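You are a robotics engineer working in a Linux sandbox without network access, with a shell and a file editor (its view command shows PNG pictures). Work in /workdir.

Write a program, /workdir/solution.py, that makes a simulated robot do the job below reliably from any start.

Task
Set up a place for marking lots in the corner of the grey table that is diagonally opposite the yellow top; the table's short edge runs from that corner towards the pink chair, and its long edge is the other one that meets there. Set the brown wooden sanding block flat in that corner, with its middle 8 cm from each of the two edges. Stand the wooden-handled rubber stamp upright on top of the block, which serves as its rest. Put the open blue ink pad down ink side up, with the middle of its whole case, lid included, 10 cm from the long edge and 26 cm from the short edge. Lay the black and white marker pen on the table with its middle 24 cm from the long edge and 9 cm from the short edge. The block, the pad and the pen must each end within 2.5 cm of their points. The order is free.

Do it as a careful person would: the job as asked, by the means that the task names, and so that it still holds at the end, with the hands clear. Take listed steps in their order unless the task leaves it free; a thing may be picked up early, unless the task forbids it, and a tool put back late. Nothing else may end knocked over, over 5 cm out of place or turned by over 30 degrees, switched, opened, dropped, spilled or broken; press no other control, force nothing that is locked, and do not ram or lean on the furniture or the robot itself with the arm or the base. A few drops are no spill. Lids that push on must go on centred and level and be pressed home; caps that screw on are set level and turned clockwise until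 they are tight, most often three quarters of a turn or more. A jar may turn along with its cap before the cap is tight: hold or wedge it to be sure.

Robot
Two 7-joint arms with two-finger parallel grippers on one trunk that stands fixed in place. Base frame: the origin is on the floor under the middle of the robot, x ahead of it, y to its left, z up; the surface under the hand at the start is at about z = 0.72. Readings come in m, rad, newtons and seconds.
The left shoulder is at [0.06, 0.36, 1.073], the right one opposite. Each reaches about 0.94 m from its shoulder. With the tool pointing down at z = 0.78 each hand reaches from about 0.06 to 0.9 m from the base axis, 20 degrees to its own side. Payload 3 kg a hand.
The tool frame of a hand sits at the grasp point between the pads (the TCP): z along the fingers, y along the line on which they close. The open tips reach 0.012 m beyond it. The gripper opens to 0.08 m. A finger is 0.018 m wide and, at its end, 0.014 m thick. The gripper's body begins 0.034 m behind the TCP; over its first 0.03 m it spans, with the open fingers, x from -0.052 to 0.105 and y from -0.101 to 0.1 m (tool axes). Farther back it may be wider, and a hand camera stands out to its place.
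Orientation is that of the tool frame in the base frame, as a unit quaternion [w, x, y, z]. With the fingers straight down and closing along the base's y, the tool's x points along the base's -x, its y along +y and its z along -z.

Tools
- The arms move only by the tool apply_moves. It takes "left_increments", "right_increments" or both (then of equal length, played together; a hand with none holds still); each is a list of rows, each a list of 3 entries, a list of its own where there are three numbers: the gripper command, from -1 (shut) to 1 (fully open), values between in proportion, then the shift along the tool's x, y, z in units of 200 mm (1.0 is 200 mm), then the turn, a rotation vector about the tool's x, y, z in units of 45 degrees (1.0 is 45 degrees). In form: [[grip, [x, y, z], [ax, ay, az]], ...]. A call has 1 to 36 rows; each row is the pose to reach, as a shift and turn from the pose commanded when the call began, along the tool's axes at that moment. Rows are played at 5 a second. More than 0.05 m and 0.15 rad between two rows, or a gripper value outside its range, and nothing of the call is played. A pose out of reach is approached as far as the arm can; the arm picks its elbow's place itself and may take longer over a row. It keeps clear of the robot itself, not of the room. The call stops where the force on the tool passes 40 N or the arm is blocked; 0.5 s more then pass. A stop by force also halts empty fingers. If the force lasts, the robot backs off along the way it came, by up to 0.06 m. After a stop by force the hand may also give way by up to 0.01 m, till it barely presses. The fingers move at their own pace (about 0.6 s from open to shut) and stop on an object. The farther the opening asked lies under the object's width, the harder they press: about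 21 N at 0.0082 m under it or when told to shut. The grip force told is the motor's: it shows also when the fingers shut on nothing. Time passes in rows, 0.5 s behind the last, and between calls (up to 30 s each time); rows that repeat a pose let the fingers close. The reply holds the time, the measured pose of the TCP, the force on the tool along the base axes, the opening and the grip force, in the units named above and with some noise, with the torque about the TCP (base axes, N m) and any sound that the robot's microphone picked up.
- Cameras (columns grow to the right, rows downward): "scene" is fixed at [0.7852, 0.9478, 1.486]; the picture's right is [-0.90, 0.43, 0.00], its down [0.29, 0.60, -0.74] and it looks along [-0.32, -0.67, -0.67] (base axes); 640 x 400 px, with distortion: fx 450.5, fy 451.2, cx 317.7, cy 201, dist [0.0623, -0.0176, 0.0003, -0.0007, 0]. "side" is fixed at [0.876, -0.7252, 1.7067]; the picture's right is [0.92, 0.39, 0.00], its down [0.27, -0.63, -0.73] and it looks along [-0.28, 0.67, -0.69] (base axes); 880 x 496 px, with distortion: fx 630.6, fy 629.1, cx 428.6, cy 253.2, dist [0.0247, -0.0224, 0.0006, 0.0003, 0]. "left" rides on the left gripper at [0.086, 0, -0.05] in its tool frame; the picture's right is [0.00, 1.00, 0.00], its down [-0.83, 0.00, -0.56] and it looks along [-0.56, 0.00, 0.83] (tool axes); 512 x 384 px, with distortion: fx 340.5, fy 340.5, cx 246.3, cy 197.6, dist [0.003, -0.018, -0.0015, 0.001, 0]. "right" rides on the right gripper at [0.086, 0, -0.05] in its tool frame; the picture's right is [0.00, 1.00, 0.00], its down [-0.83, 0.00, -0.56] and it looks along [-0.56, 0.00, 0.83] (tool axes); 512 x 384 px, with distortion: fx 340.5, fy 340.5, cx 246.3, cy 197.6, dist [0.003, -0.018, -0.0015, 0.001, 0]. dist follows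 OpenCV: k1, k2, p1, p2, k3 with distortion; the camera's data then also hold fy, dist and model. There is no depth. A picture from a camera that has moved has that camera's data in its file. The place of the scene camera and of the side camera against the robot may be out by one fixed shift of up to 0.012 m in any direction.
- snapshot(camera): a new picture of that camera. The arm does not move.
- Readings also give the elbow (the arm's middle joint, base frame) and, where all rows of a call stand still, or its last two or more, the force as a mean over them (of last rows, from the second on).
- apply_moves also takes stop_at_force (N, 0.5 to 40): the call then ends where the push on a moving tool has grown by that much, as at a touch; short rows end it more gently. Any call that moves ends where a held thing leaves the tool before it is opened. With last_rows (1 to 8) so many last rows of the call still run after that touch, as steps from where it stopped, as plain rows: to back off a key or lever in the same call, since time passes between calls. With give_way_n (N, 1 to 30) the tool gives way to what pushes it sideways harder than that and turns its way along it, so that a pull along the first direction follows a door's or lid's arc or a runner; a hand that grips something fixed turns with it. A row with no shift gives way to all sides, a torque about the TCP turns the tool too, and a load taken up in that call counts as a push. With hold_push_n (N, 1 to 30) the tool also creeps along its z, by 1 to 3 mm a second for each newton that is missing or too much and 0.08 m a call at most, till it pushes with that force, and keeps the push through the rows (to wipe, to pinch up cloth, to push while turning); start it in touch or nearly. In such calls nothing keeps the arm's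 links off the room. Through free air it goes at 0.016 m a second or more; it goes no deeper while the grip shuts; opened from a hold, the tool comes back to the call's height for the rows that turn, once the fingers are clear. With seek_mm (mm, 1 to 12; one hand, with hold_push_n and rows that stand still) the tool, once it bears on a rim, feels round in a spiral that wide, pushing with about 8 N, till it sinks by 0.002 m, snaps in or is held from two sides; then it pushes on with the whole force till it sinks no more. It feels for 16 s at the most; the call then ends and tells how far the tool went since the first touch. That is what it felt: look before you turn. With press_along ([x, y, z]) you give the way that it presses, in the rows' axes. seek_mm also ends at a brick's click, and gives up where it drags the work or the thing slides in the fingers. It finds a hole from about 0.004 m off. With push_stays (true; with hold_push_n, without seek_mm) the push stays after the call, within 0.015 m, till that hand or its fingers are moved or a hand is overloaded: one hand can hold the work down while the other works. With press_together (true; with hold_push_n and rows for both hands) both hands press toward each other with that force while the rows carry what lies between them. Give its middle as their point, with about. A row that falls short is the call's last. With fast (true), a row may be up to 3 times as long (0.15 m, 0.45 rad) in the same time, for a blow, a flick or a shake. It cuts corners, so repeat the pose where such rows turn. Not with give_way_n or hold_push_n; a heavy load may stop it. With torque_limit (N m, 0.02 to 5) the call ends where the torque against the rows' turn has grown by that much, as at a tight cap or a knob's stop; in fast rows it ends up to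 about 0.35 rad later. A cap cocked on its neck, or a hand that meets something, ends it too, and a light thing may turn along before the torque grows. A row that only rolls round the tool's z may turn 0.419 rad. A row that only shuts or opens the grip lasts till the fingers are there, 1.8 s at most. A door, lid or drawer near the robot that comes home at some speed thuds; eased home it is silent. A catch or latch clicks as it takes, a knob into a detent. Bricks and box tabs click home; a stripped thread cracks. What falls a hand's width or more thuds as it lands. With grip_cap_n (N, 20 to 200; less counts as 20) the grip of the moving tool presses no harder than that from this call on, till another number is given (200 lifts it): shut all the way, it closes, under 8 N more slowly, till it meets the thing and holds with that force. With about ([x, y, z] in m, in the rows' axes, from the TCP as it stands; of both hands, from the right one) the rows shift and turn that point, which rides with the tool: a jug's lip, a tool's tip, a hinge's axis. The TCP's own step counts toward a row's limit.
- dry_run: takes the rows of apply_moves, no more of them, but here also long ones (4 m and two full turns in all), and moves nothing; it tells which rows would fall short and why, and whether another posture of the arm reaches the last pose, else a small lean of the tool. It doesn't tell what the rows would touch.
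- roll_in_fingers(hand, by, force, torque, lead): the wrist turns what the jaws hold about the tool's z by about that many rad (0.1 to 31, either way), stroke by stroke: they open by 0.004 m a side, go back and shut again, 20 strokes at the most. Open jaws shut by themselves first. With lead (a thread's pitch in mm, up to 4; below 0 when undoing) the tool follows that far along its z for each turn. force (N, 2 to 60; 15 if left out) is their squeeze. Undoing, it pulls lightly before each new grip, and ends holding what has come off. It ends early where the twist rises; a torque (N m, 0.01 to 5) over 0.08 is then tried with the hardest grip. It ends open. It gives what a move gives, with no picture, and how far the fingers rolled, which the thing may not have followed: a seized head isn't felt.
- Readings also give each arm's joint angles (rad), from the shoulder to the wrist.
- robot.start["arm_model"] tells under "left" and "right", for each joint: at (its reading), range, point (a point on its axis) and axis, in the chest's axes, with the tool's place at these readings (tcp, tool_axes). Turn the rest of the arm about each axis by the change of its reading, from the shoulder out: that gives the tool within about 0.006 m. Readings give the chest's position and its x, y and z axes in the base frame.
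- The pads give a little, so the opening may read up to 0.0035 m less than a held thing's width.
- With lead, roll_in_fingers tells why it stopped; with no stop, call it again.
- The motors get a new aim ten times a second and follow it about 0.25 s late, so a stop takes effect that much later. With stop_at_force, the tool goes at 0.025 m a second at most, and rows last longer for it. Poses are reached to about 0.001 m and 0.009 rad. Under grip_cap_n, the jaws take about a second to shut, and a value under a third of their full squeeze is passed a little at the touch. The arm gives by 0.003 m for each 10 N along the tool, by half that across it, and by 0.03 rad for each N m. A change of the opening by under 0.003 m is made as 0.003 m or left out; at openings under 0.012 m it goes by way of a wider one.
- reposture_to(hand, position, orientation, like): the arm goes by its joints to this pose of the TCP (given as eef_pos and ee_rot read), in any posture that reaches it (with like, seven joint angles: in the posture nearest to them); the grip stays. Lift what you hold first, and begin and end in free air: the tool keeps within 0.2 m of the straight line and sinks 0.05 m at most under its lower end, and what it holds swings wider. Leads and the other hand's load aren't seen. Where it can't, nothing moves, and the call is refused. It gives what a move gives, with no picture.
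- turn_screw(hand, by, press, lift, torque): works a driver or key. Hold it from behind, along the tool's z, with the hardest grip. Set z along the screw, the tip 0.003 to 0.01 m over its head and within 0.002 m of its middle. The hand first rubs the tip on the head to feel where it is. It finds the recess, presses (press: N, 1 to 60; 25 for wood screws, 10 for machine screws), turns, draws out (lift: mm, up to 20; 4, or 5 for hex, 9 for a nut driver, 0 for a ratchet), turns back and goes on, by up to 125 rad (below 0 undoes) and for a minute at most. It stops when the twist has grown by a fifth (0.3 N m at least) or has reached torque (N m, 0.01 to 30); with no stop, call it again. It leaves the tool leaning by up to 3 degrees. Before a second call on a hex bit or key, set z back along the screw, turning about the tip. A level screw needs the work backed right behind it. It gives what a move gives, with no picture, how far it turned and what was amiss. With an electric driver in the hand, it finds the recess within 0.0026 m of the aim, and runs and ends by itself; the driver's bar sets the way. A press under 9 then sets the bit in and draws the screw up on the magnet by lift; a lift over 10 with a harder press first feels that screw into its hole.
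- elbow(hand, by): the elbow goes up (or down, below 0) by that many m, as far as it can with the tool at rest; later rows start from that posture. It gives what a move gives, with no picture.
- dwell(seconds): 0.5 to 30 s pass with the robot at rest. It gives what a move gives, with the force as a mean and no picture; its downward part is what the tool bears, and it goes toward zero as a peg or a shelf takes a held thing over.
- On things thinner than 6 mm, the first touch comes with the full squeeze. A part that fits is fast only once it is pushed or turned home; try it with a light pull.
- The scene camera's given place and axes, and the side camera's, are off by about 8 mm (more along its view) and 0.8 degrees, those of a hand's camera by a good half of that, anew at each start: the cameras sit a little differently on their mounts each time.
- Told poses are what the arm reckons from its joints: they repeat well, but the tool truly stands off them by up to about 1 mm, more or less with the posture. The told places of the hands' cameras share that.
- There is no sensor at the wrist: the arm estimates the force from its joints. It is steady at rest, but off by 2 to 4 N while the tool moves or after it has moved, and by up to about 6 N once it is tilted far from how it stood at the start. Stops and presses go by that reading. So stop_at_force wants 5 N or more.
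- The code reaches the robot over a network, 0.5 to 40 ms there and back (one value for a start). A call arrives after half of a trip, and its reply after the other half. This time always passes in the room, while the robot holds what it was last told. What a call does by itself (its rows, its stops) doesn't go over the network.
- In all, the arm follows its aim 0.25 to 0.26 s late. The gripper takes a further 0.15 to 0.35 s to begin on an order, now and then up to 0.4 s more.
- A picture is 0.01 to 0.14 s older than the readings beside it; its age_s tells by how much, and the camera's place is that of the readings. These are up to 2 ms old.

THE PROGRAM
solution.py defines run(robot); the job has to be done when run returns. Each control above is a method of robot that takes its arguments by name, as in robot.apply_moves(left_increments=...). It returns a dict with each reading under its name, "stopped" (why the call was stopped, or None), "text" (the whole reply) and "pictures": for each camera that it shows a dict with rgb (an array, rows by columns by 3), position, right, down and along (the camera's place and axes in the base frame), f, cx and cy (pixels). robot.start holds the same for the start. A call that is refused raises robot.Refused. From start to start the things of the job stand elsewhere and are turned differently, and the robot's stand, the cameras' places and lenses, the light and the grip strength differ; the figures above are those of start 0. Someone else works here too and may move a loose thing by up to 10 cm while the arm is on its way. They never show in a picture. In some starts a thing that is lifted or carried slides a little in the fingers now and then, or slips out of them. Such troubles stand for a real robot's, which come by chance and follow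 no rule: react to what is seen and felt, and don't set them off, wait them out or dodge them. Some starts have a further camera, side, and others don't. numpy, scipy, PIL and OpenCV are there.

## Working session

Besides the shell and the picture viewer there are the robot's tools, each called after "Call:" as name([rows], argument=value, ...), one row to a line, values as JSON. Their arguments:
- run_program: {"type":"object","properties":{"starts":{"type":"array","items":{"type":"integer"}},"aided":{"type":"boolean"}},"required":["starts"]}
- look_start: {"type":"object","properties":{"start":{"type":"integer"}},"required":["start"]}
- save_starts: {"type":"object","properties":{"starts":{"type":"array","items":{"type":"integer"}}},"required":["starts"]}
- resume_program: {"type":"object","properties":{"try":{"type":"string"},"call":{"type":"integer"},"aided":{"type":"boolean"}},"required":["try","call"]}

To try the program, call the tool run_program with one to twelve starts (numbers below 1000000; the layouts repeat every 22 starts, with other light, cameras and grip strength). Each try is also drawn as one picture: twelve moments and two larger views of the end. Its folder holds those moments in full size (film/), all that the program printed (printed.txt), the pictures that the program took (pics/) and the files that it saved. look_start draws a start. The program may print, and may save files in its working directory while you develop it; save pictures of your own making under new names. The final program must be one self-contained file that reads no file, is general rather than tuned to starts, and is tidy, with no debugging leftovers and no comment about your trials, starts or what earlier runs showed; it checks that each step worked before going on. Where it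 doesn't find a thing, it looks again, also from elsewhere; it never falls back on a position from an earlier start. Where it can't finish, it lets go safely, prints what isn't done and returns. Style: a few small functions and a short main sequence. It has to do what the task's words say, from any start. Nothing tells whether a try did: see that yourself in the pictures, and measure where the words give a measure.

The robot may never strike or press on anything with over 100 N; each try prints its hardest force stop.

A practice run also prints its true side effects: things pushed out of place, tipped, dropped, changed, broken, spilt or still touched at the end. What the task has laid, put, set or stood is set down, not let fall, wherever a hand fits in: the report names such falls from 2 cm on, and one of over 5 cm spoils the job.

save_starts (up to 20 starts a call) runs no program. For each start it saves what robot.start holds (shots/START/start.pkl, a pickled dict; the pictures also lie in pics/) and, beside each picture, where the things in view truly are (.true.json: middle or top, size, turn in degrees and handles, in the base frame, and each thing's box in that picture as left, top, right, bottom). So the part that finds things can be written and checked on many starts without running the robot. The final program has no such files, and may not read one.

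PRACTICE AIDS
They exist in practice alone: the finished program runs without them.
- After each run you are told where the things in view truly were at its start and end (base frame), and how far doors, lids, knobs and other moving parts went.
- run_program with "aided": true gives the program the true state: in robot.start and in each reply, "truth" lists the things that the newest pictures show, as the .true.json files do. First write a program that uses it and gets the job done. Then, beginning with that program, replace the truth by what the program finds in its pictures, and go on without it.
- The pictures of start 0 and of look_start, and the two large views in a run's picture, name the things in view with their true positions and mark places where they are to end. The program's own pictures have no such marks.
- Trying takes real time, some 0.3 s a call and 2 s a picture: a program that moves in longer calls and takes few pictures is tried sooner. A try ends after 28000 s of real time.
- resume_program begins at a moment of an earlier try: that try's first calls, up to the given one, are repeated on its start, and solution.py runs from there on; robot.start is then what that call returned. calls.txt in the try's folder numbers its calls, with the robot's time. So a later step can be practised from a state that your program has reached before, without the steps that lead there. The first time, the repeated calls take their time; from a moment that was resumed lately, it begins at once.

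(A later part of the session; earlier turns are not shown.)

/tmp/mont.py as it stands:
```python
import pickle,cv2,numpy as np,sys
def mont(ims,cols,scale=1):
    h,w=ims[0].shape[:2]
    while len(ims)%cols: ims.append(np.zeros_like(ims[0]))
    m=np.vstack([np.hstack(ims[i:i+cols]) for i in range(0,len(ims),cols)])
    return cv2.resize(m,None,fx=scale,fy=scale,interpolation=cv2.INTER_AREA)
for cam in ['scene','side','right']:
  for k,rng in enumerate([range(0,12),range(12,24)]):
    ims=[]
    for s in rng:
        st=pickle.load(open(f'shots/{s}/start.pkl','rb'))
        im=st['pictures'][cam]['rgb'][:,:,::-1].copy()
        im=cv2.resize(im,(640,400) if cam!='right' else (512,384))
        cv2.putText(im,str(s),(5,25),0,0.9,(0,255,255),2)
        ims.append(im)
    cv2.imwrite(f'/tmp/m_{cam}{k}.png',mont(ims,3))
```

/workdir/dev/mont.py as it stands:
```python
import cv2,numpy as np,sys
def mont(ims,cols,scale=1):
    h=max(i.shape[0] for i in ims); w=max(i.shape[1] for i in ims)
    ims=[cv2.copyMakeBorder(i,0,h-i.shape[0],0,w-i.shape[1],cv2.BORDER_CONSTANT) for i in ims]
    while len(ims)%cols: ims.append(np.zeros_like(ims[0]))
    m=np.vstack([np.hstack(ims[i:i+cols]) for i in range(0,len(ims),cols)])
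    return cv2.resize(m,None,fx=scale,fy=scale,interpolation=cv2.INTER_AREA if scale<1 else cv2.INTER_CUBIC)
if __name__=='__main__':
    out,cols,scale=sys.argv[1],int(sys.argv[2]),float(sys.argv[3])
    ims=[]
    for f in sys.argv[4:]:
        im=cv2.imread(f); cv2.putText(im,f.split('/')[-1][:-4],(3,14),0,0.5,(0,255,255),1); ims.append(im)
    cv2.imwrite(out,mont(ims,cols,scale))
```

View /tmp/a.png

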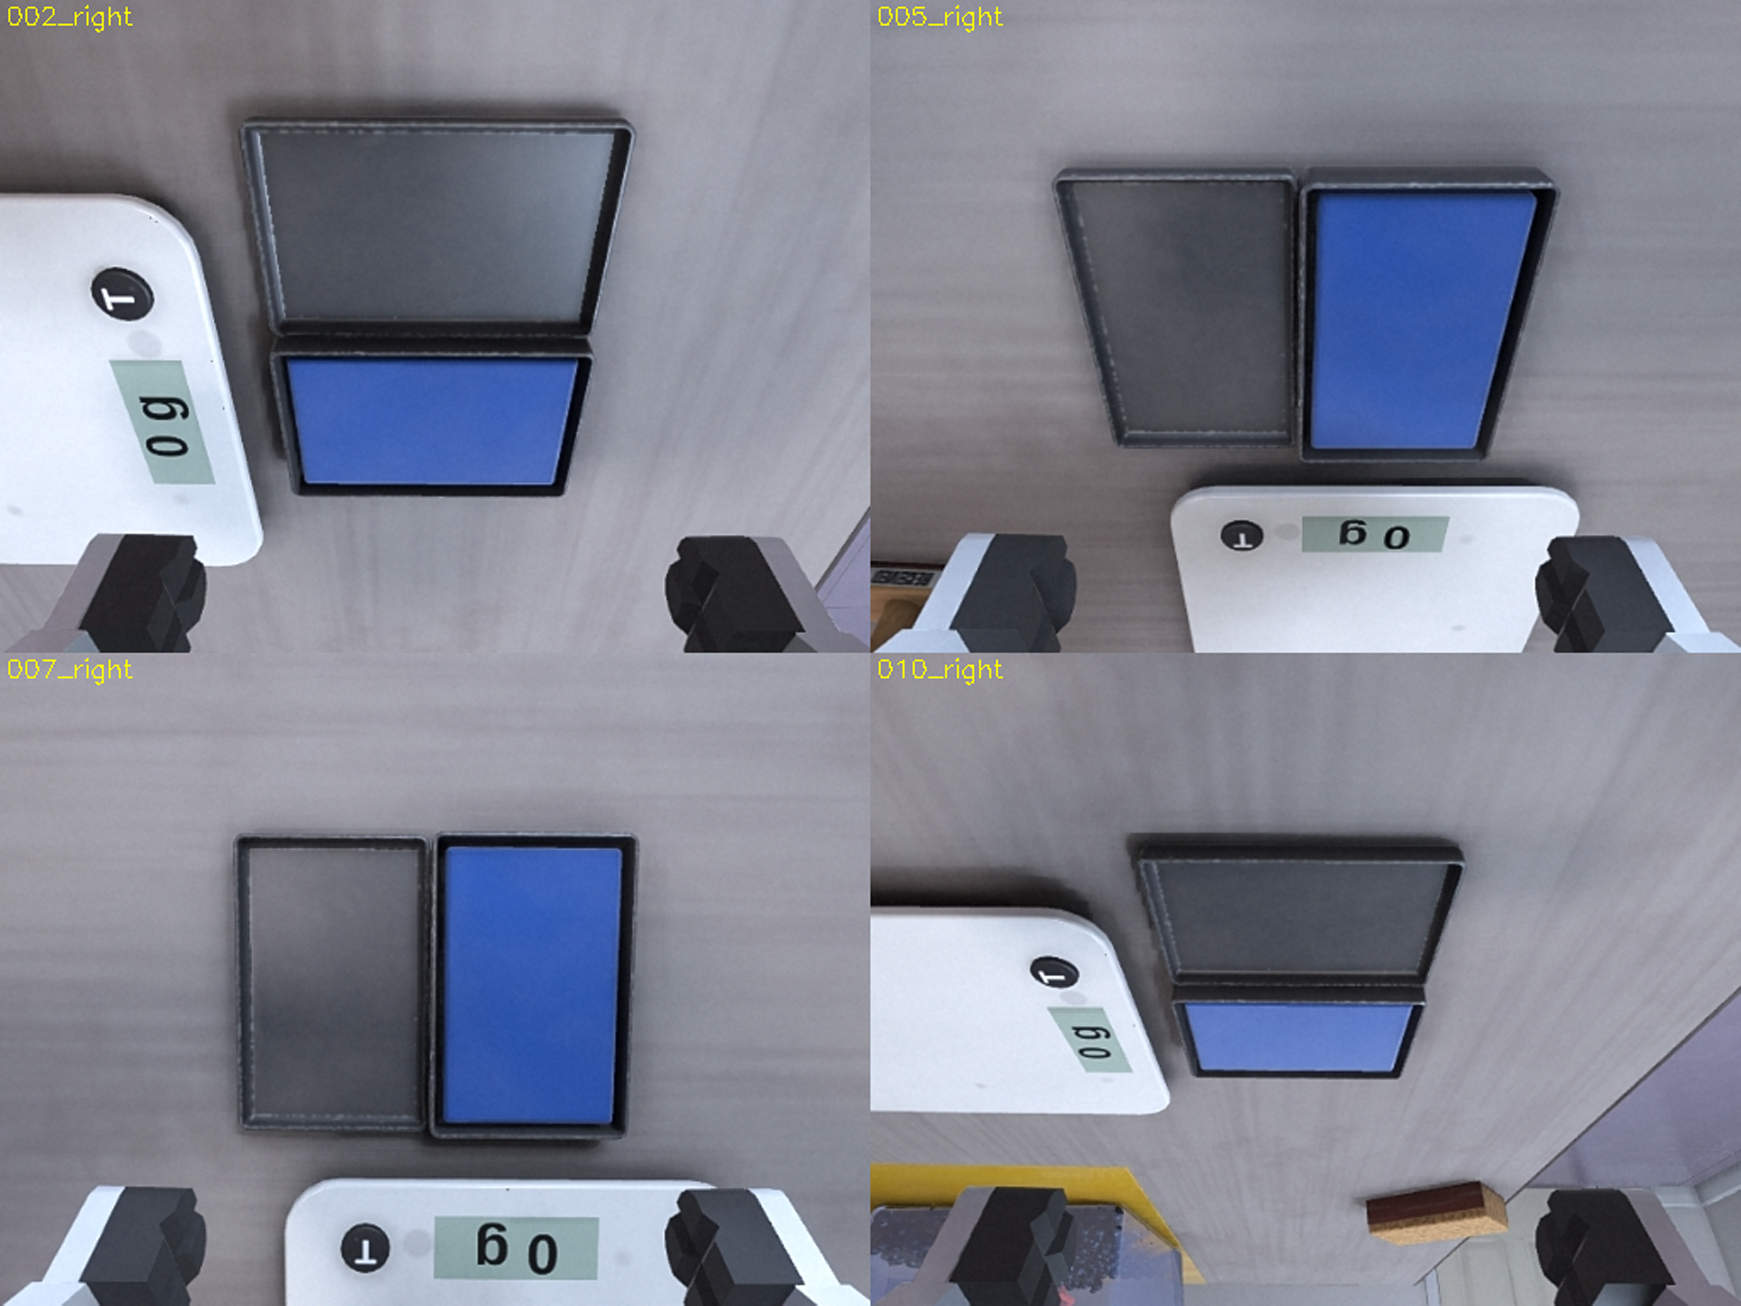

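View /tmp/b.png

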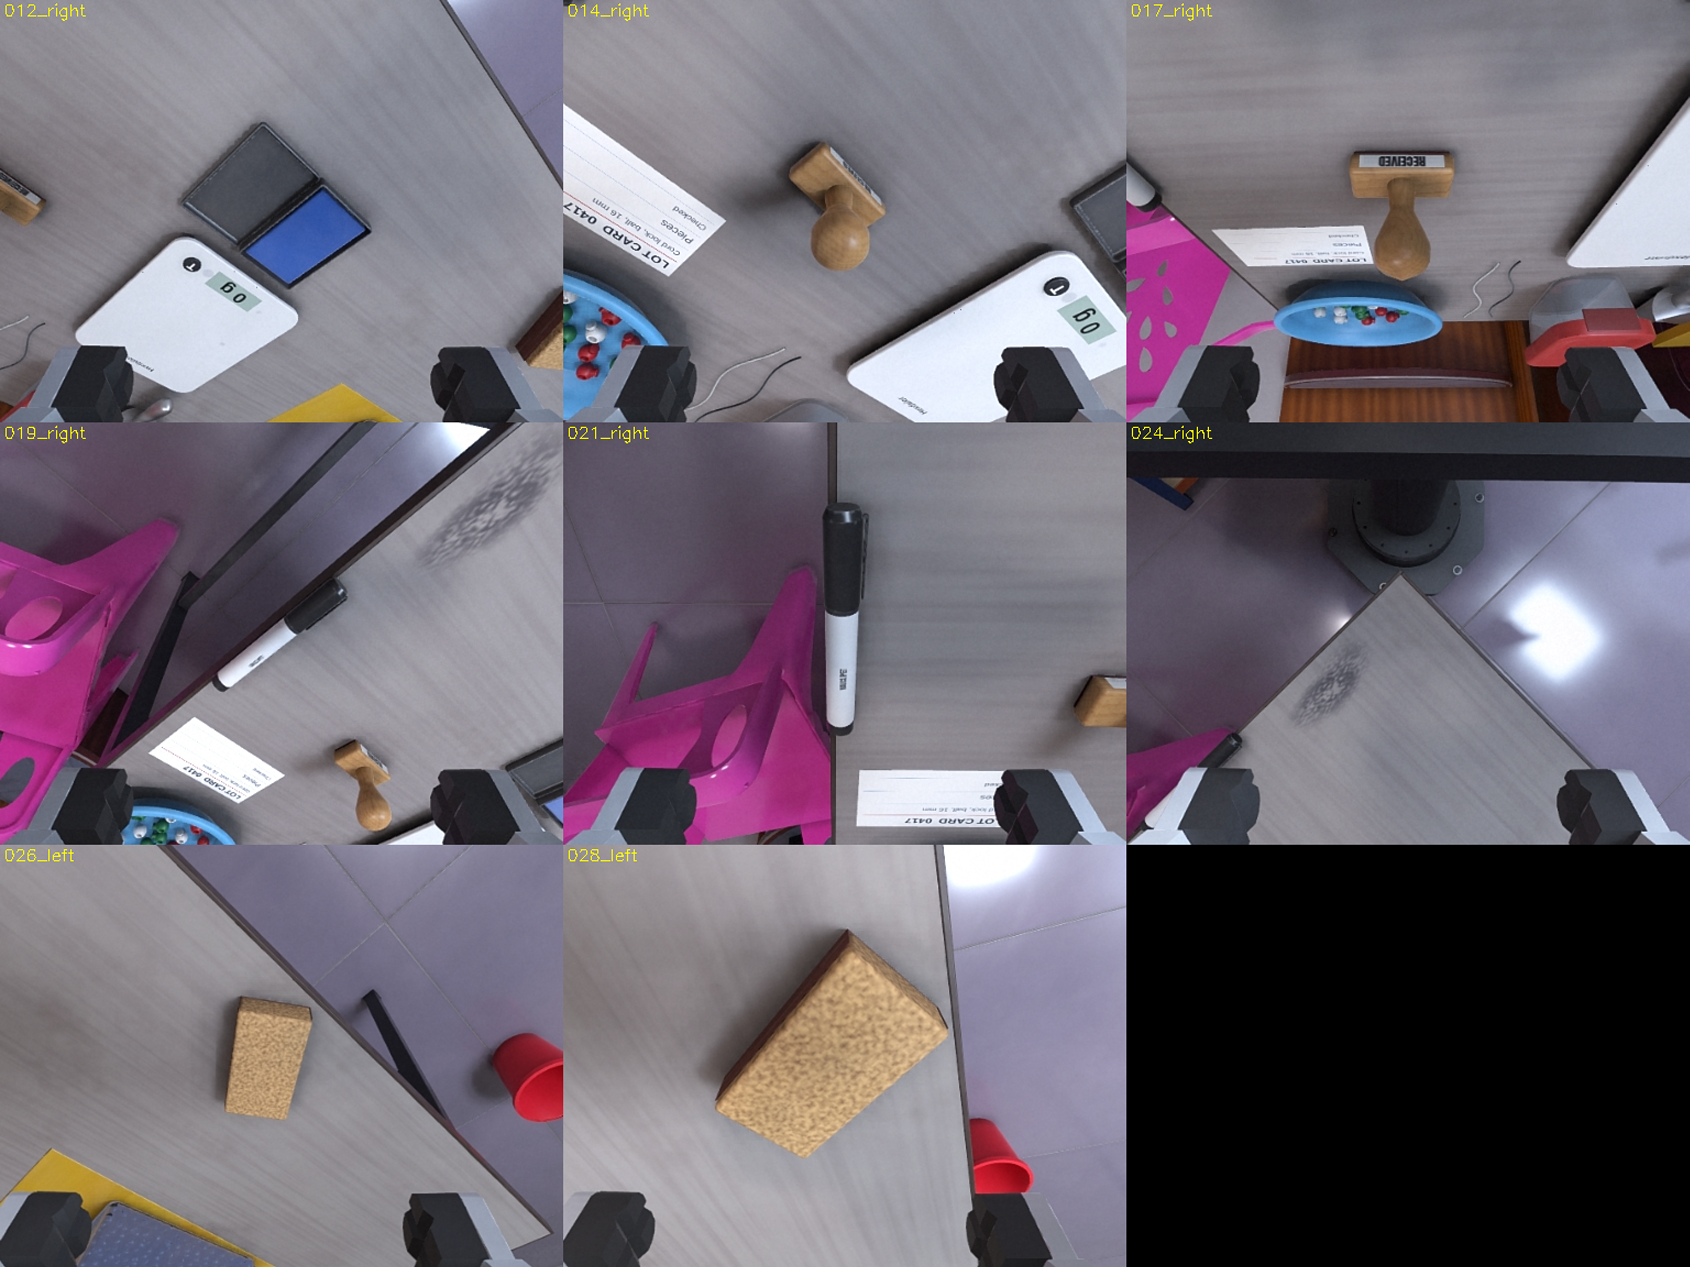

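```bash
cd /workdir; cat > dev/geo.py <<'E'
import cv2,numpy as np,json,pickle
def loadpic(f):
    p=json.load(open(f[:-4]+'.json')); p={k:(np.array(v) if isinstance(v,list) else v) for k,v in p.items()}
    p['rgb']=cv2.imread(f)[:,:,::-1].copy(); return p
def project(p,X):
    X=np.asarray(X,float); d=X-p['position']
    z=d@p['along']; x=d@p['right']/z; y=d@p['down']/z
    k1,k2,p1,p2,k3=p['dist']; r2=x*x+y*y; k=1+k1*r2+k2*r2**2+k3*r2**3
    return np.stack([p['f']*(x*k+2*p1*x*y+p2*(r2+2*x*x))+p['cx'],p['fy']*(y*k+p1*(r2+2*y*y)+2*p2*x*y)+p['cy']],-1)
def ray(p,uv):
    K=np.array([[p['f'],0,p['cx']],[0,p['fy'],p['cy']],[0,0,1]])
    n=cv2.undistortPoints(np.array(uv,float).reshape(-1,1,2),K,np.array(p['dist'],float)).reshape(-1,2)
    return n[:,:1]*p['right']+n[:,1:]*p['down']+p['along']
def onplane(p,uv,z):
    r=ray(p,uv); return p['position']+r*((z-p['position'][2])/r[:,2:])
def ortho(p,c,yaw,z,half,res):
    a=np.arange(-half[0],half[0],res); b=np.arange(-half[1],half[1],res)
    A,B=np.meshgrid(a,b[::-1]); cs,sn=np.cos(yaw),np.sin(yaw)
    X=np.stack([c[0]+A*cs-B*sn,c[1]+A*sn+B*cs,np.full_like(A,z)],-1)
    m=project(p,X).astype(np.float32)
    return cv2.remap(p['rgb'],m[...,0],m[...,1],cv2.INTER_CUBIC)
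E
cat > /tmp/o.py <<'E'
import sys; sys.path.insert(0,'dev')
from geo import *; from mont import mont
ims=[]
for z in [0.728,0.736]:
  for n in ['002','005','007','010']:
    p=loadpic(f'runs/004_start0/pics/{n}_right.png')
    o=ortho(p,[0.684,0.098],np.radians(135),z,(0.07,0.09),0.0003)[:,:,::-1].copy()
    o=np.clip(o*1.6,0,255).astype(np.uint8)
    for x in [-0.055,0.055]: cv2.line(o,(int((x+.07)/.0003),0),(int((x+.07)/.0003),600),(0,255,0),1)
    for y in [-0.072,0,0.072]: cv2.line(o,(0,int((y+.09)/.0003)),(600,int((y+.09)/.0003)),(0,255,0),1)
    cv2.putText(o,f'{n} {z}',(3,14),0,0.5,(0,255,255),1); ims.append(o)
cv2.imwrite('/tmp/a.png',mont(ims,4))
E
python3 /tmp/o.py
```

```text
(no output)
```

View /tmp/a.png

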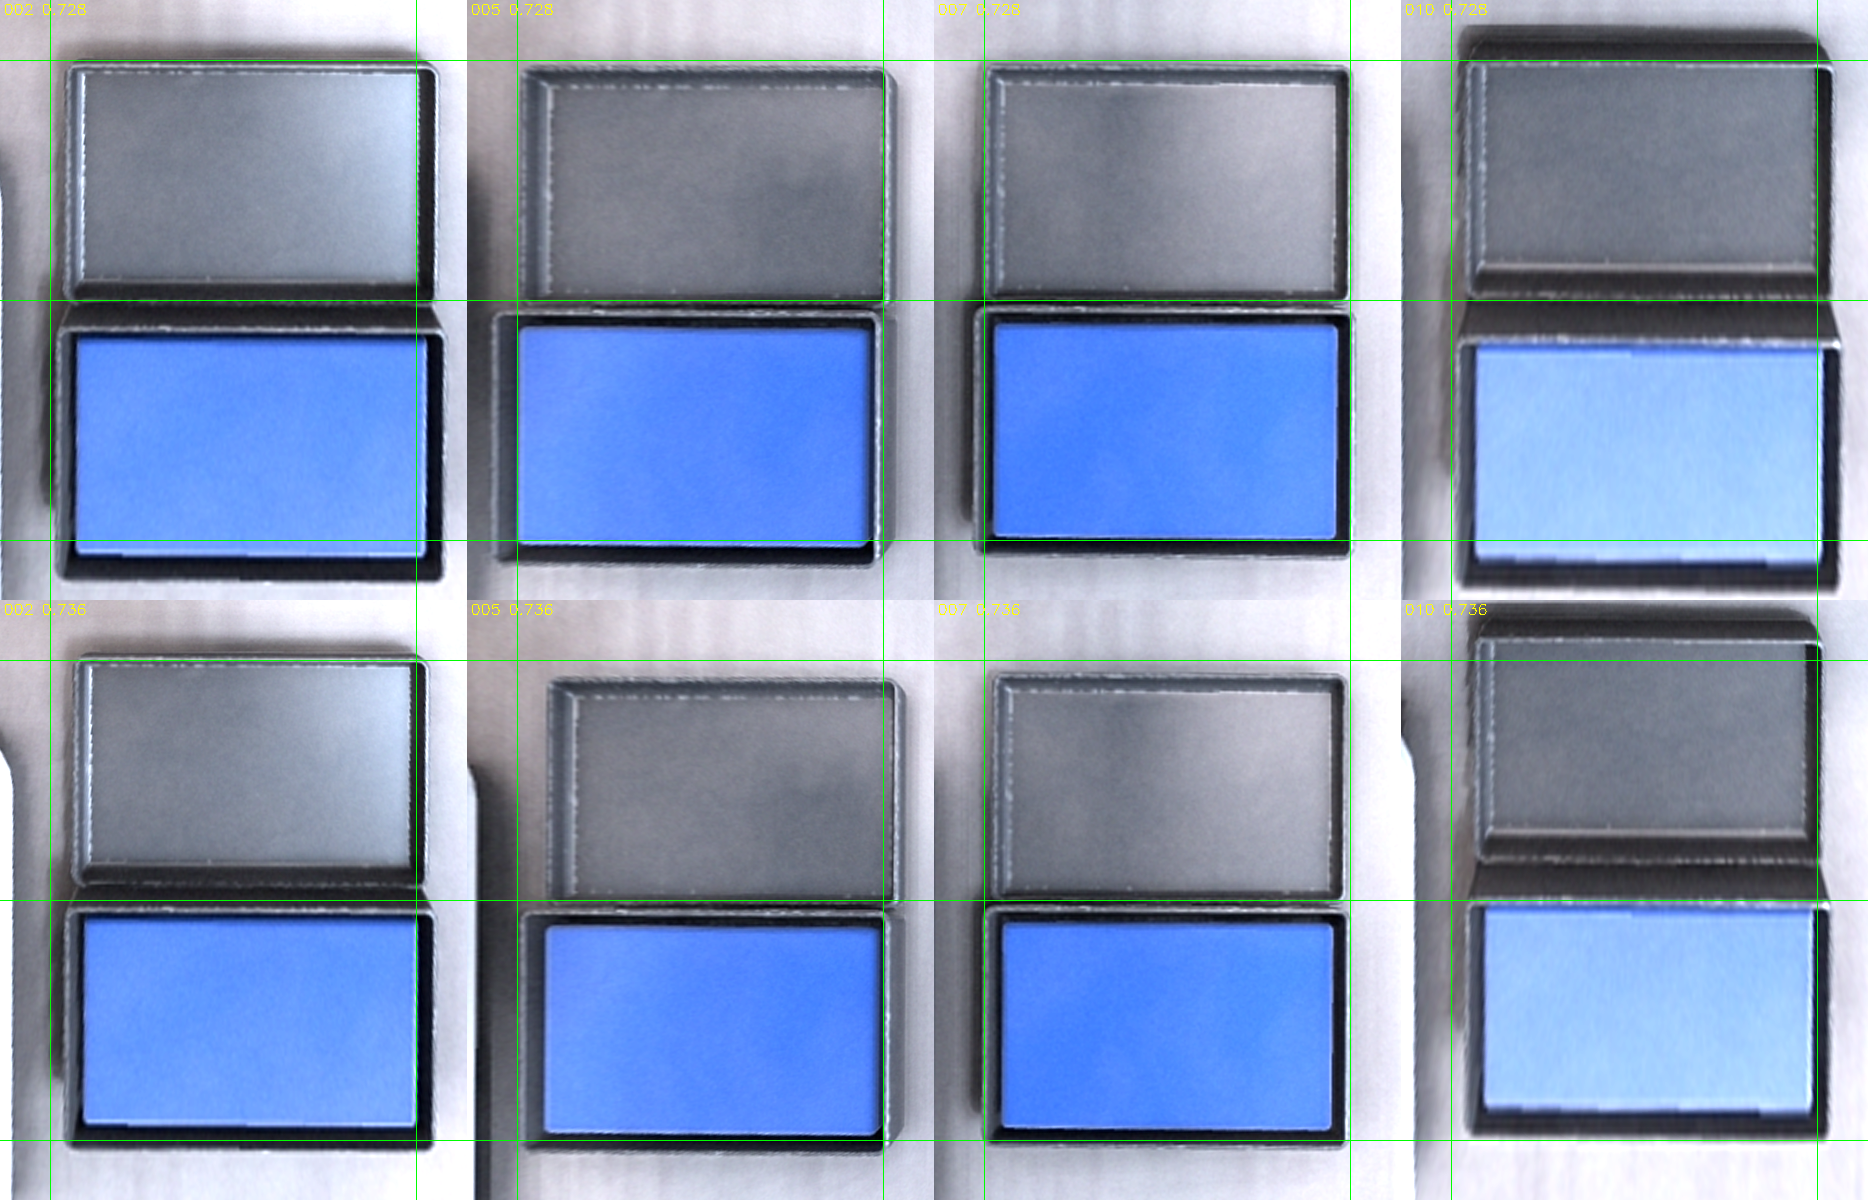

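```bash
cd /workdir; cat > dev/base.py <<'E'
import numpy as np, pickle, time
from scipy.spatial.transform import Rotation as Rot

def pose(r,h):
    q=r[h+'_ee_rot']; return np.array(r[h+'_eef_pos']), Rot.from_quat([q[1],q[2],q[3],q[0]])
def down(yaw,pitch=0):
    return Rot.from_euler('z',yaw)*Rot.from_euler('y',np.pi)*Rot.from_euler('y',pitch)
class B:
    def __init__(s,robot): s.robot=robot; s.r=robot.start; s.log=[]; s.g={'left':1,'right':1}
    def go(s,h,p,R,grip=None,step=0.04,**kw):
        if grip is not None: s.g[h]=grip
        p0,R0=pose(s.r,h)
        d=R0.inv().apply(np.array(p)-p0); w=(R0.inv()*R).as_rotvec()
        n=min(36,int(max(np.linalg.norm(d)/step,np.linalg.norm(w)/0.13,1))+1)
        rows=[[s.g[h],list(d*k/n/0.2),list(w*k/n/(np.pi/4))] for k in range(1,n+1)]
        s.r=s.robot.apply_moves(**{h+'_increments':rows},**kw)
        print('go',h,np.round(p,3),'->',s.r[h+'_eef_pos'],s.r['stopped'],s.r[h+'_wrist_force'],s.r[h+'_grip_width'],s.r[h+'_gripper_force'],s.r['clock'],s.r['text'].split('clock')[0][:200])
    def grip(s,h,g,**kw):
        s.g[h]=g
        s.r=s.robot.apply_moves(**{h+'_increments':[[g,[0,0,0],[0,0,0]]]*3},**kw)
        print('grip',h,s.r[h+'_eef_pos'],s.r['stopped'],s.r[h+'_wrist_force'],s.r[h+'_grip_width'],s.r[h+'_gripper_force'],s.r['clock'])
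    def dry(s,h,poses):
        p0,R0=pose(s.r,h)
        rows=[[1,list(R0.inv().apply(np.array(p)-p0)/0.2),list((R0.inv()*R).as_rotvec()/(np.pi/4))] for p,R in poses]
        return s.robot.dry_run(**{h+'_increments':rows})
    def snap(s,c):
        r=s.robot.snapshot(camera=c); s.log.append(r); return r
E
cat dev/base.py > solution.py; cat >> solution.py <<'E'
def run(robot):
    b=B(robot)
    T={t['name']:t for t in robot.start['truth']}
    r=b.dry('left',[([0.7,0.36,0.85],down(0)),([0.7,0.36,0.74],down(0))]); print(r)
    r=b.dry('left',[([0.7,0.36,0.85],down(0)),([0.95,0.36,0.74],down(0))]); print(r)
    r=b.dry('left',[([0.6,0.36,0.9],down(1.5)),([0.6,0.36,0.9],down(3.0))]); print(r)
    r=b.dry('left',[([0.6,0.36,0.9],down(-1.5)),([0.6,0.36,0.9],down(-3.0))]); print(r)
    r=b.dry('left',[([0.56,-0.1,1.04],down(0))]); print(r)
    for x in [0.83,0.84,0.85,0.86]:
        print(x,b.dry('left',[([0.7,0.36,0.85],down(0)),([x,0.36,0.735],down(0))])['text'])
    pad=np.array(T['ink pad']['centre']); V=np.array([.7071,.7071,0]); U=np.array([.7071,-.7071,0])
    R=down(np.radians(-45)); h='right'
    def at(p,z): return np.array([p[0],p[1],z])
    b.go(h,at(pad-0.036*V,0.80),R,-1)
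    b.go(h,at(pad-0.036*V,0.755),R,-1)
    b.go(h,at(pad-0.036*V,0.725),R,-1,stop_at_force=6,step=0.004); print(b.r['text']); b.snap(h)
    b.go(h,at(pad-0.036*V,0.76),R,-1)
    b.go(h,at(pad-0.12*V,0.755),R,-1)
    b.go(h,at(pad-0.12*V,0.72),R,-1,stop_at_force=6,step=0.004)
    b.go(h,at(pad-0.12*V,0.8),R,1)
    b.go(h,at(pad+0.036*V,0.80),R,1); b.snap(h)
    b.go(h,at(pad+0.036*V,0.76),R,1); b.snap(h)
    b.go(h,at(pad+0.036*V,0.725),R,1,stop_at_force=6,step=0.004); b.snap(h)
    p,_=pose(b.r,h)
    b.go(h,at(pad+0.036*V,p[2]+0.002),R,1)
    b.grip(h,-1); b.snap(h)
    b.go(h,at(pad+0.036*V,0.78),R); b.snap(h); b.snap('scene'); print(b.log[-1]['truth'])
    b.go(h,at(pad+0.036*V-0.1*U,0.78),R); print([t for t in b.r['truth'] if t['name']=='ink pad'])
    b.go(h,at(pad+0.036*V-0.1*U,0.725),R,stop_at_force=6,step=0.004)
    b.grip(h,1)
    b.go(h,at(pad+0.036*V-0.1*U,0.86),R);b.snap(h)
    st=np.array(T['rubber stamp']['centre']); R=down(np.radians(42))
    b.go(h,at(st,0.87),R,1); b.snap(h)
    for z in [0.79,0.783,0.775,0.768]:
        b.go(h,at(st,z),R,0.5); b.grip(h,-1); b.snap(h); b.grip(h,0.5)
    b.go(h,at(st,0.87),R,1)
E
```

```text
(no output)
```

Call:
run_program(starts=[0], aided=true)

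```text
start 0: the program ran to its end; ended at 47 s after 53 calls; force stops 0; side effects: none; picture: runs/005_start0/film.png
truly, at the start (base frame, m): sanding block middle [0.837, 0.437, 0.735], turned 170.0 degrees; work table top [0.967, 0.15, 0.72], turned 135.0 degrees; ink pad middle [0.684, 0.098, 0.728], turned 135.0 degrees; marker pen middle [0.503, -0.238, 0.729], turned 135.0 degrees; rubber stamp middle [0.66, -0.146, 0.759], turned -138.0 degrees; kitchen scale tare button middle [0.735, 0.015, 0.739], slid to -0.0 (shut 0.0, open 0.002); lot card middle [0.672, -0.297, 0.72], turned -135.0 degrees; kitchen scale middle [0.834, -0.007, 0.729], turned -135.0 degrees; red cord lock plunger middle [0.772, -0.333, 0.73], slid to -0.0 (shut 0.0, open 0.003); cord lock middle [0.778, -0.33, 0.73], turned -157.0 degrees; cord lock middle [0.753, -0.357, 0.73], turned -119.0 degrees
truly, at the end (base frame, m): sanding block middle [0.837, 0.437, 0.735], turned 170.0 degrees; work table top [0.967, 0.15, 0.72], turned 135.0 degrees; ink pad middle [0.685, 0.099, 0.728], turned 135.0 degrees; marker pen middle [0.503, -0.238, 0.729], turned 135.0 degrees; rubber stamp middle [0.66, -0.146, 0.759], turned -138.0 degrees; lot card middle [0.672, -0.297, 0.72], turned -135.0 degrees; kitchen scale tare button middle [0.735, 0.015, 0.739], slid to -0.0 (shut 0.0, open 0.002); kitchen scale middle [0.834, -0.007, 0.729], turned -135.0 degrees; cord lock middle [0.753, -0.357, 0.73], turned -119.0 degrees; cord lock middle [0.801, -0.351, 0.73], turned -176.0 degrees; cord lock middle [0.776, -0.371, 0.73], turned -83.0 degrees; cord lock middle [0.751, -0.394, 0.73], turned -65.0 degrees; test drawcord middle [0.893, -0.266, 0.721]; sample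 dish middle [0.803, -0.378, 0.739], turned 135.0 degrees; cord lock middle [0.803, -0.378, 0.73], turned -112.0 degrees; cord lock middle [0.828, -0.368, 0.73], turned 126.0 degrees
truly, parts that move: kitchen scale tare button slides from 0 (shut) to 2 (open) mm: -0 at the start, -0 to -0 on the way, -0 at the end; red cord lock plunger slides from 0 (shut) to 3 (open) mm: -0 at the start, -0 to -0 on the way, -0 at the end
centre': [0.983, -0.198, 0.779], 'size': [0.17, 0.098, 0.017], 'yaw': 135.0, 'tilt': 0, 'foot_top_z': [0.771, 0.788]}, {'name': 'sample box', 'centre': [0.983, -0.198, 0.75], 'size': [0.162, 0.09, 0.061], 'yaw': 135.0, 'tilt': 0, 'foot_top_z': [0.72, 0.781]}, {'name': 'test drawcord', 'centre': [0.915, -0.245, 0.721], 'corners': [[0.846, -0.179, 0.721], [0.983, -0.311, 0.721], [0.983, -0.311, 0.721], [0.846, -0.179, 0.721]], 'top_z': 0.721}, {'name': 'metal scoop', 'centre': [1.054, -0.113, 0.741], 'size': [0.219, 0.075, 0.041], 'yaw': 139.0, 'tilt': 0, 'foot_top_z': [0.72, 0.761], 'handles': [[1.003, -0.071, 0.745]]}, {'name': 'test drawcord', 'centre': [0.893, -0.266, 0.721], 'corners': [[0.832, -0.194, 0.721], [0.955, -0.339, 0.721], [0.955, -0.339, 0.721], [0.832, -0.194, 0.721]], 'top_z': 0.721}]
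go right [0.639 0.194 0.78 ] -> [0.6388, 0.1943, 0.7803] None [-0.9, 0.2, 0.5] 0.0 14.5 20.4 
[{'name': 'ink pad', 'centre': [0.685, 0.099, 0.728], 'size': [0.11, 0.144, 0.016], 'yaw': 135.0, 'tilt': 0, 'foot_top_z': [0.72, 0.736]}]
go right [0.639 0.194 0.725] -> [0.6364, 0.1931, 0.7602] None [-1.4, -0.5, -0.4] 0.0 14.9 22.1 
grip right [0.6364, 0.1931, 0.7602] None [-1.4, -0.5, -0.2] 0.0796 0.0 23.9
go right [0.639 0.194 0.86 ] -> [0.6392, 0.1936, 0.86] None [0.1, -0.2, 0.4] 0.0796 0.0 25.1 
go right [ 0.66  -0.146  0.87 ] -> [0.6585, -0.1459, 0.8703] None [-0.4, 2.5, 0.6] 0.0796 0.1 28.1 
go right [ 0.66  -0.146  0.79 ] -> [0.6604, -0.1464, 0.7902] None [-1.4, 1.2, 2.0] 0.0596 0.0 29.2 
grip right [0.6602, -0.1464, 0.7901] None [-2.2, -0.1, 0.5] 0.03 21.0 31.3
grip right [0.6602, -0.1464, 0.79] None [-2.3, 0.0, 0.3] 0.06 0.1 32.9
go right [ 0.66  -0.146  0.783] -> [0.6604, -0.1459, 0.7829] None [-1.0, 2.1, 0.1] 0.06 0.0 33.8 
grip right [0.6605, -0.1457, 0.7833] None [-0.6, 2.0, 0.0] 0.03 21.0 35.6
grip right [0.6605, -0.1457, 0.7833] None [-0.8, 1.9, 0.0] 0.06 0.1 37.2
go right [ 0.66  -0.146  0.775] -> [0.6599, -0.1456, 0.7754] None [-2.3, 1.7, 0.7] 0.06 0.1 38.1 
grip right [0.6597, -0.1461, 0.7748] None [-1.1, 0.0, 0.0] 0.0316 21.0 39.7
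grip right [0.6596, -0.146, 0.7748] None [-0.1, 0.8, -0.9] 0.0596 0.1 41.3
go right [ 0.66  -0.146  0.768] -> [0.6604, -0.1461, 0.768] None [-1.1, 0.6, -0.5] 0.0596 0.1 42.2 
grip right [0.6602, -0.1457, 0.7681] None [-1.5, 0.3, 3.5] 0.0272 21.0 44.0
grip right [0.6602, -0.1457, 0.7681] None [-0.7, 0.6, 0.5] 0.0604 0.0 45.6
go right [ 0.66  -0.146  0.87 ] -> [0.66, -0.1468, 0.8701] None [-0.7, 0.1, -0.4] 0.08 0.0 46.9
```

```bash
cd /workdir; head -c 9000 runs/005_start0/printed.txt | cut -c1-900 | grep -v "^left_\|^chest"; python3 dev/mont.py /tmp/b.png 4 0.9 $(ls runs/005_start0/pics/*right.png | grep -v 000_ )
```

```text
{'stopped': None, 'text': 'every row is in reach', 'every row is in reach': '', 'truth': [{'name': 'sanding block', 'centre': [0.837, 0.437, 0.735], 'size': [0.11, 0.062, 0.03], 'yaw': 170.0, 'tilt': 0, 'foot_top_z': [0.72, 0.75]}, {'name': 'work table', 'top': [0.967, 0.15, 0.72], 'size': [0.735, 1.22], 'yaw': 135.0}, {'name': 'ink pad', 'centre': [0.684, 0.098, 0.728], 'size': [0.11, 0.144, 0.016], 'yaw': 135.0, 'tilt': 0, 'foot_top_z': [0.72, 0.736]}, {'name': 'marker pen', 'centre': [0.503, -0.238, 0.729], 'size': [0.135, 0.02, 0.018], 'yaw': 135.0, 'tilt': 0, 'foot_top_z': [0.72, 0.738]}, {'name': 'rubber stamp', 'centre': [0.66, -0.146, 0.759], 'size': [0.062, 0.032, 0.078], 'yaw': -138.0, 'tilt': 0, 'foot_top_z': [0.72, 0.798], 'handles': [[0.66, -0.146, 0.781]]}, {'name': 'kitchen scale tare button', 'centre': [0.735, 0.015, 0.739], 'handles': [[0.735, 0.015, 0.741]], 'moves': 's
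{'stopped': None, 'text': 'left hand would fall short: row 2 (row 2: the arm is stretched; short by 0.096 m and 0.0 rad; no clear posture reaches the last pose from here)', 'left hand would fall short': 'row 2 (row 2: the arm is stretched; short by 0.096 m and 0.0 rad; no clear posture reaches the last pose from here)', 'truth': [{'name': 'sanding block', 'centre': [0.837, 0.437, 0.735], 'size': [0.11, 0.062, 0.03], 'yaw': 170.0, 'tilt': 0, 'foot_top_z': [0.72, 0.75]}, {'name': 'work table', 'top': [0.967, 0.15, 0.72], 'size': [0.735, 1.22], 'yaw': 135.0}, {'name': 'ink pad', 'centre': [0.684, 0.098, 0.728], 'size': [0.11, 0.144, 0.016], 'yaw': 135.0, 'tilt': 0, 'foot_top_z': [0.72, 0.736]}, {'name': 'marker pen', 'centre': [0.503, -0.238, 0.729], 'size': [0.135, 0.02, 0.018], 'yaw': 135.0, 'tilt': 0, 'foot_top_z': [0.72, 0.738]}, {'name': 'rubber stamp', 'centre': [0.66, -0.146, 0.759],
{'stopped': None, 'text': 'left hand would fall short: row 2 (row 2: joint 2, 7 at its end (1 is at the shoulder); short by 0.002 m and 0.105 rad; another posture of the arm reaches the last pose)', 'left hand would fall short': 'row 2 (row 2: joint 2, 7 at its end (1 is at the shoulder); short by 0.002 m and 0.105 rad; another posture of the arm reaches the last pose)', 'truth': [{'name': 'sanding block', 'centre': [0.837, 0.437, 0.735], 'size': [0.11, 0.062, 0.03], 'yaw': 170.0, 'tilt': 0, 'foot_top_z': [0.72, 0.75]}, {'name': 'work table', 'top': [0.967, 0.15, 0.72], 'size': [0.735, 1.22], 'yaw': 135.0}, {'name': 'ink pad', 'centre': [0.684, 0.098, 0.728], 'size': [0.11, 0.144, 0.016], 'yaw': 135.0, 'tilt': 0, 'foot_top_z': [0.72, 0.736]}, {'name': 'marker pen', 'centre': [0.503, -0.238, 0.729], 'size': [0.135, 0.02, 0.018], 'yaw': 135.0, 'tilt': 0, 'foot_top_z': [0.72, 0.738]}, {'nam
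{'stopped': None, 'text': 'every row is in reach', 'every row is in reach': '', 'truth': [{'name': 'sanding block', 'centre': [0.837, 0.437, 0.735], 'size': [0.11, 0.062, 0.03], 'yaw': 170.0, 'tilt': 0, 'foot_top_z': [0.72, 0.75]}, {'name': 'work table', 'top': [0.967, 0.15, 0.72], 'size': [0.735, 1.22], 'yaw': 135.0}, {'name': 'ink pad', 'centre': [0.684, 0.098, 0.728], 'size': [0.11, 0.144, 0.016], 'yaw': 135.0, 'tilt': 0, 'foot_top_z': [0.72, 0.736]}, {'name': 'marker pen', 'centre': [0.503, -0.238, 0.729], 'size': [0.135, 0.02, 0.018], 'yaw': 135.0, 'tilt': 0, 'foot_top_z': [0.72, 0.738]}, {'name': 'rubber stamp', 'centre': [0.66, -0.146, 0.759], 'size': [0.062, 0.032, 0.078], 'yaw': -138.0, 'tilt': 0, 'foot_top_z': [0.72, 0.798], 'handles': [[0.66, -0.146, 0.781]]}, {'name': 'kitchen scale tare button', 'centre': [0.735, 0.015, 0.739], 'handles': [[0.735, 0.015, 0.741]], 'moves': 's
{'stopped': None, 'text': 'left hand would fall short: row 1 (row 1: the arm would meet the other arm; short by 0.118 m and 0.0 rad; no clear posture reaches the last pose from here)', 'left hand would fall short': 'row 1 (row 1: the arm would meet the other arm; short by 0.118 m and 0.0 rad; no clear posture reaches the last pose from here)', 'truth': [{'name': 'sanding block', 'centre': [0.837, 0.437, 0.735], 'size': [0.11, 0.062, 0.03], 'yaw': 170.0, 'tilt': 0, 'foot_top_z': [0.72, 0.75]}, {'name': 'work table', 'top': [0.967, 0.15, 0.72], 'size': [0.735, 1.22], 'yaw': 135.0}, {'name': 'ink pad', 'centre': [0.684, 0.098, 0.728], 'size': [0.11, 0.144, 0.016], 'yaw': 135.0, 'tilt': 0, 'foot_top_z': [0.72, 0.736]}, {'name': 'marker pen', 'centre': [0.503, -0.238, 0.729], 'size': [0.135, 0.02, 0.018], 'yaw': 135.0, 'tilt': 0, 'foot_top_z': [0.72, 0.738]}, {'name': 'rubber stamp', 'centre'
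```

View /tmp/b.png

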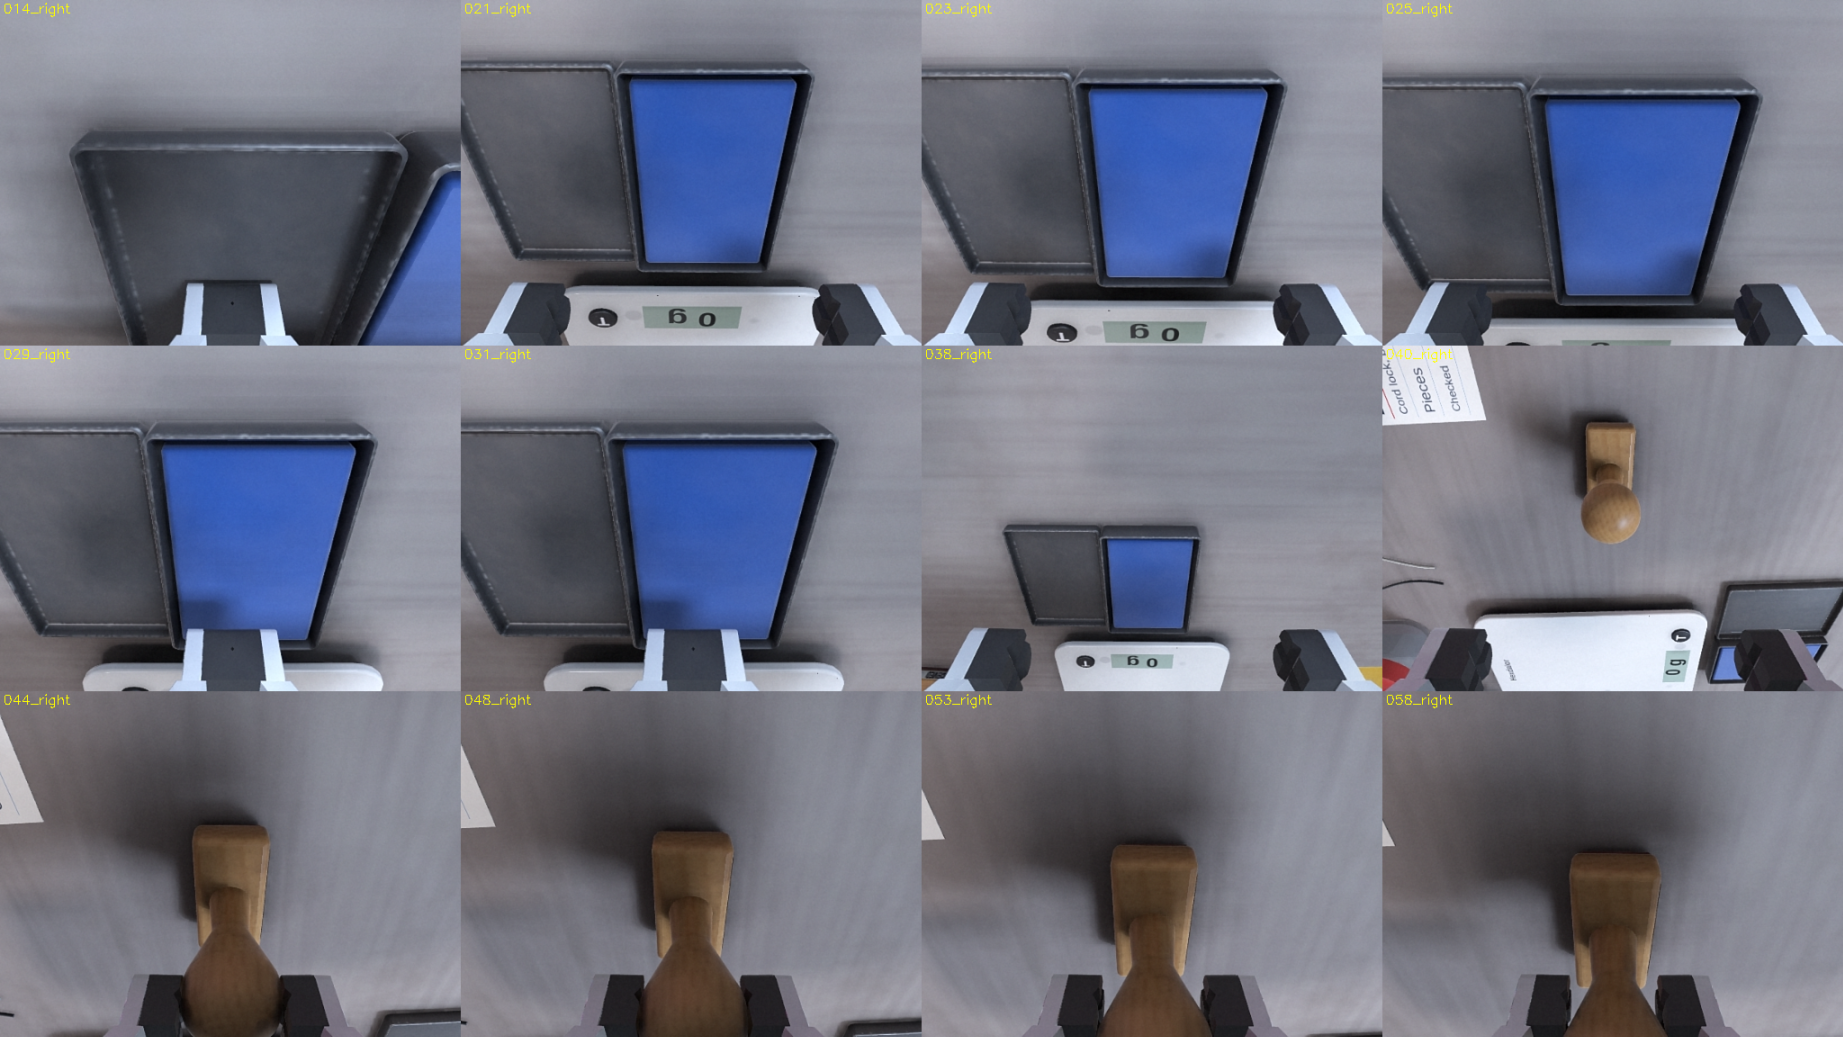

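```bash
cd /workdir; grep -v "^left_\|^chest\|^{\|^\[" runs/005_start0/printed.txt | cut -c1-330 | head -42
```

```text
0.83 every row is in reach
0.84 every row is in reach
0.85 every row is in reach
0.86 left hand would fall short: row 2 (row 2: the arm is stretched; short by 0.005 m and 0.0 rad; no clear posture reaches the last pose from here; it does with the tool turned by [0.0, -0.524, 0.0] rad about the base axes)
go right [0.659 0.073 0.8  ] -> [0.6581, 0.0724, 0.8009] None [-1.1, -0.1, -0.2] 0.0 16.5 2.7 
go right [0.659 0.073 0.755] -> [0.659, 0.0726, 0.7547] None [-1.8, 0.8, 1.6] 0.0 16.2 3.7 
go right [0.659 0.073 0.725] -> [0.6593, 0.073, 0.7364] stopped in row 7 (right hand): the force on the tool changed by as much as was asked; the commanded pose now lies on the row's line, as far along as the tool got [-0.8, 1.3, 0.3] 0.0 16.7 5.7 
clock: 5.7
right_eef_pos: [0.6593, 0.073, 0.7364]
right_ee_rot: [-0.002, 0.384, 0.924, 0.002]
right_wrist_force: [-0.8, 1.3, 0.3]
right_torque: [-0.26, -0.19, -0.09]
right_grip_width: 0.0
right_gripper_force: 16.7
right_joint angles: [0.623, 1.077, 0.002, 1.258, 0.005, 0.805, 1.407]
right_elbow: [0.318, -0.1751, 1.1503]
right joints allow a turn about the tool's z of: [0.873, -5.411]
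stopped in row 7 (right hand): the force on the tool changed by as much as was asked; the commanded pose now lies on the row's line, as far along as the tool got
go right [0.659 0.073 0.76 ] -> [0.6582, 0.072, 0.76] None [-1.4, 1.6, 0.1] 0.0 16.5 6.7 
go right [0.599 0.013 0.755] -> [0.5984, 0.0133, 0.755] None [0.8, 1.1, -0.1] 0.0 16.2 8.1 
go right [0.599 0.013 0.72 ] -> [0.5992, 0.0135, 0.7324] stopped in row 8 (right hand): the force on the tool changed by as much as was asked; the commanded pose now lies on the row's line, as far along as the tool got [-0.9, 1.2, 0.7] 0.0 16.4 10.2 
go right [0.599 0.013 0.8  ] -> [0.5993, 0.0135, 0.8003] None [-0.6, -0.1, -0.8] 0.0796 0.1 11.6 
go right [0.709 0.123 0.8  ] -> [0.7054, 0.1186, 0.7991] None [-1.5, 0.4, -0.6] 0.0796 0.0 13.4 
go right [0.709 0.123 0.76 ] -> [0.7045, 0.1185, 0.7897] None [-0.6, -0.1, 0.2] 0.0796 0.1 14.2 
go right [0.709 0.123 0.725] -> [0.7041, 0.1181, 0.7789] None [-1.2, 0.5, -0.5] 0.0796 0.1 15.8 
go right [0.709 0.123 0.781] -> [0.7045, 0.1185, 0.7799] None [-1.1, 0.5, 0.9] 0.0796 0.0 16.6 
grip right [0.7043, 0.1184, 0.7794] None [-0.7, 0.7, 0.9] 0.0 14.9 18.4
go right [0.709 0.123 0.78 ] -> [0.7043, 0.1182, 0.7796] None [1.0, -0.1, 0.6] 0.0 14.2 19.2 
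go right [0.639 0.194 0.78 ] -> [0.6388, 0.1943, 0.7803] None [-0.9, 0.2, 0.5] 0.0 14.5 20.4 
go right [0.639 0.194 0.725] -> [0.6364, 0.1931, 0.7602] None [-1.4, -0.5, -0.4] 0.0 14.9 22.1 
grip right [0.6364, 0.1931, 0.7602] None [-1.4, -0.5, -0.2] 0.0796 0.0 23.9
go right [0.639 0.194 0.86 ] -> [0.6392, 0.1936, 0.86] None [0.1, -0.2, 0.4] 0.0796 0.0 25.1 
go right [ 0.66  -0.146  0.87 ] -> [0.6585, -0.1459, 0.8703] None [-0.4, 2.5, 0.6] 0.0796 0.1 28.1 
go right [ 0.66  -0.146  0.79 ] -> [0.6604, -0.1464, 0.7902] None [-1.4, 1.2, 2.0] 0.0596 0.0 29.2 
grip right [0.6602, -0.1464, 0.7901] None [-2.2, -0.1, 0.5] 0.03 21.0 31.3
grip right [0.6602, -0.1464, 0.79] None [-2.3, 0.0, 0.3] 0.06 0.1 32.9
go right [ 0.66  -0.146  0.783] -> [0.6604, -0.1459, 0.7829] None [-1.0, 2.1, 0.1] 0.06 0.0 33.8 
grip right [0.6605, -0.1457, 0.7833] None [-0.6, 2.0, 0.0] 0.03 21.0 35.6
grip right [0.6605, -0.1457, 0.7833] None [-0.8, 1.9, 0.0] 0.06 0.1 37.2
go right [ 0.66  -0.146  0.775] -> [0.6599, -0.1456, 0.7754] None [-2.3, 1.7, 0.7] 0.06 0.1 38.1 
grip right [0.6597, -0.1461, 0.7748] None [-1.1, 0.0, 0.0] 0.0316 21.0 39.7
grip right [0.6596, -0.146, 0.7748] None [-0.1, 0.8, -0.9] 0.0596 0.1 41.3
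```

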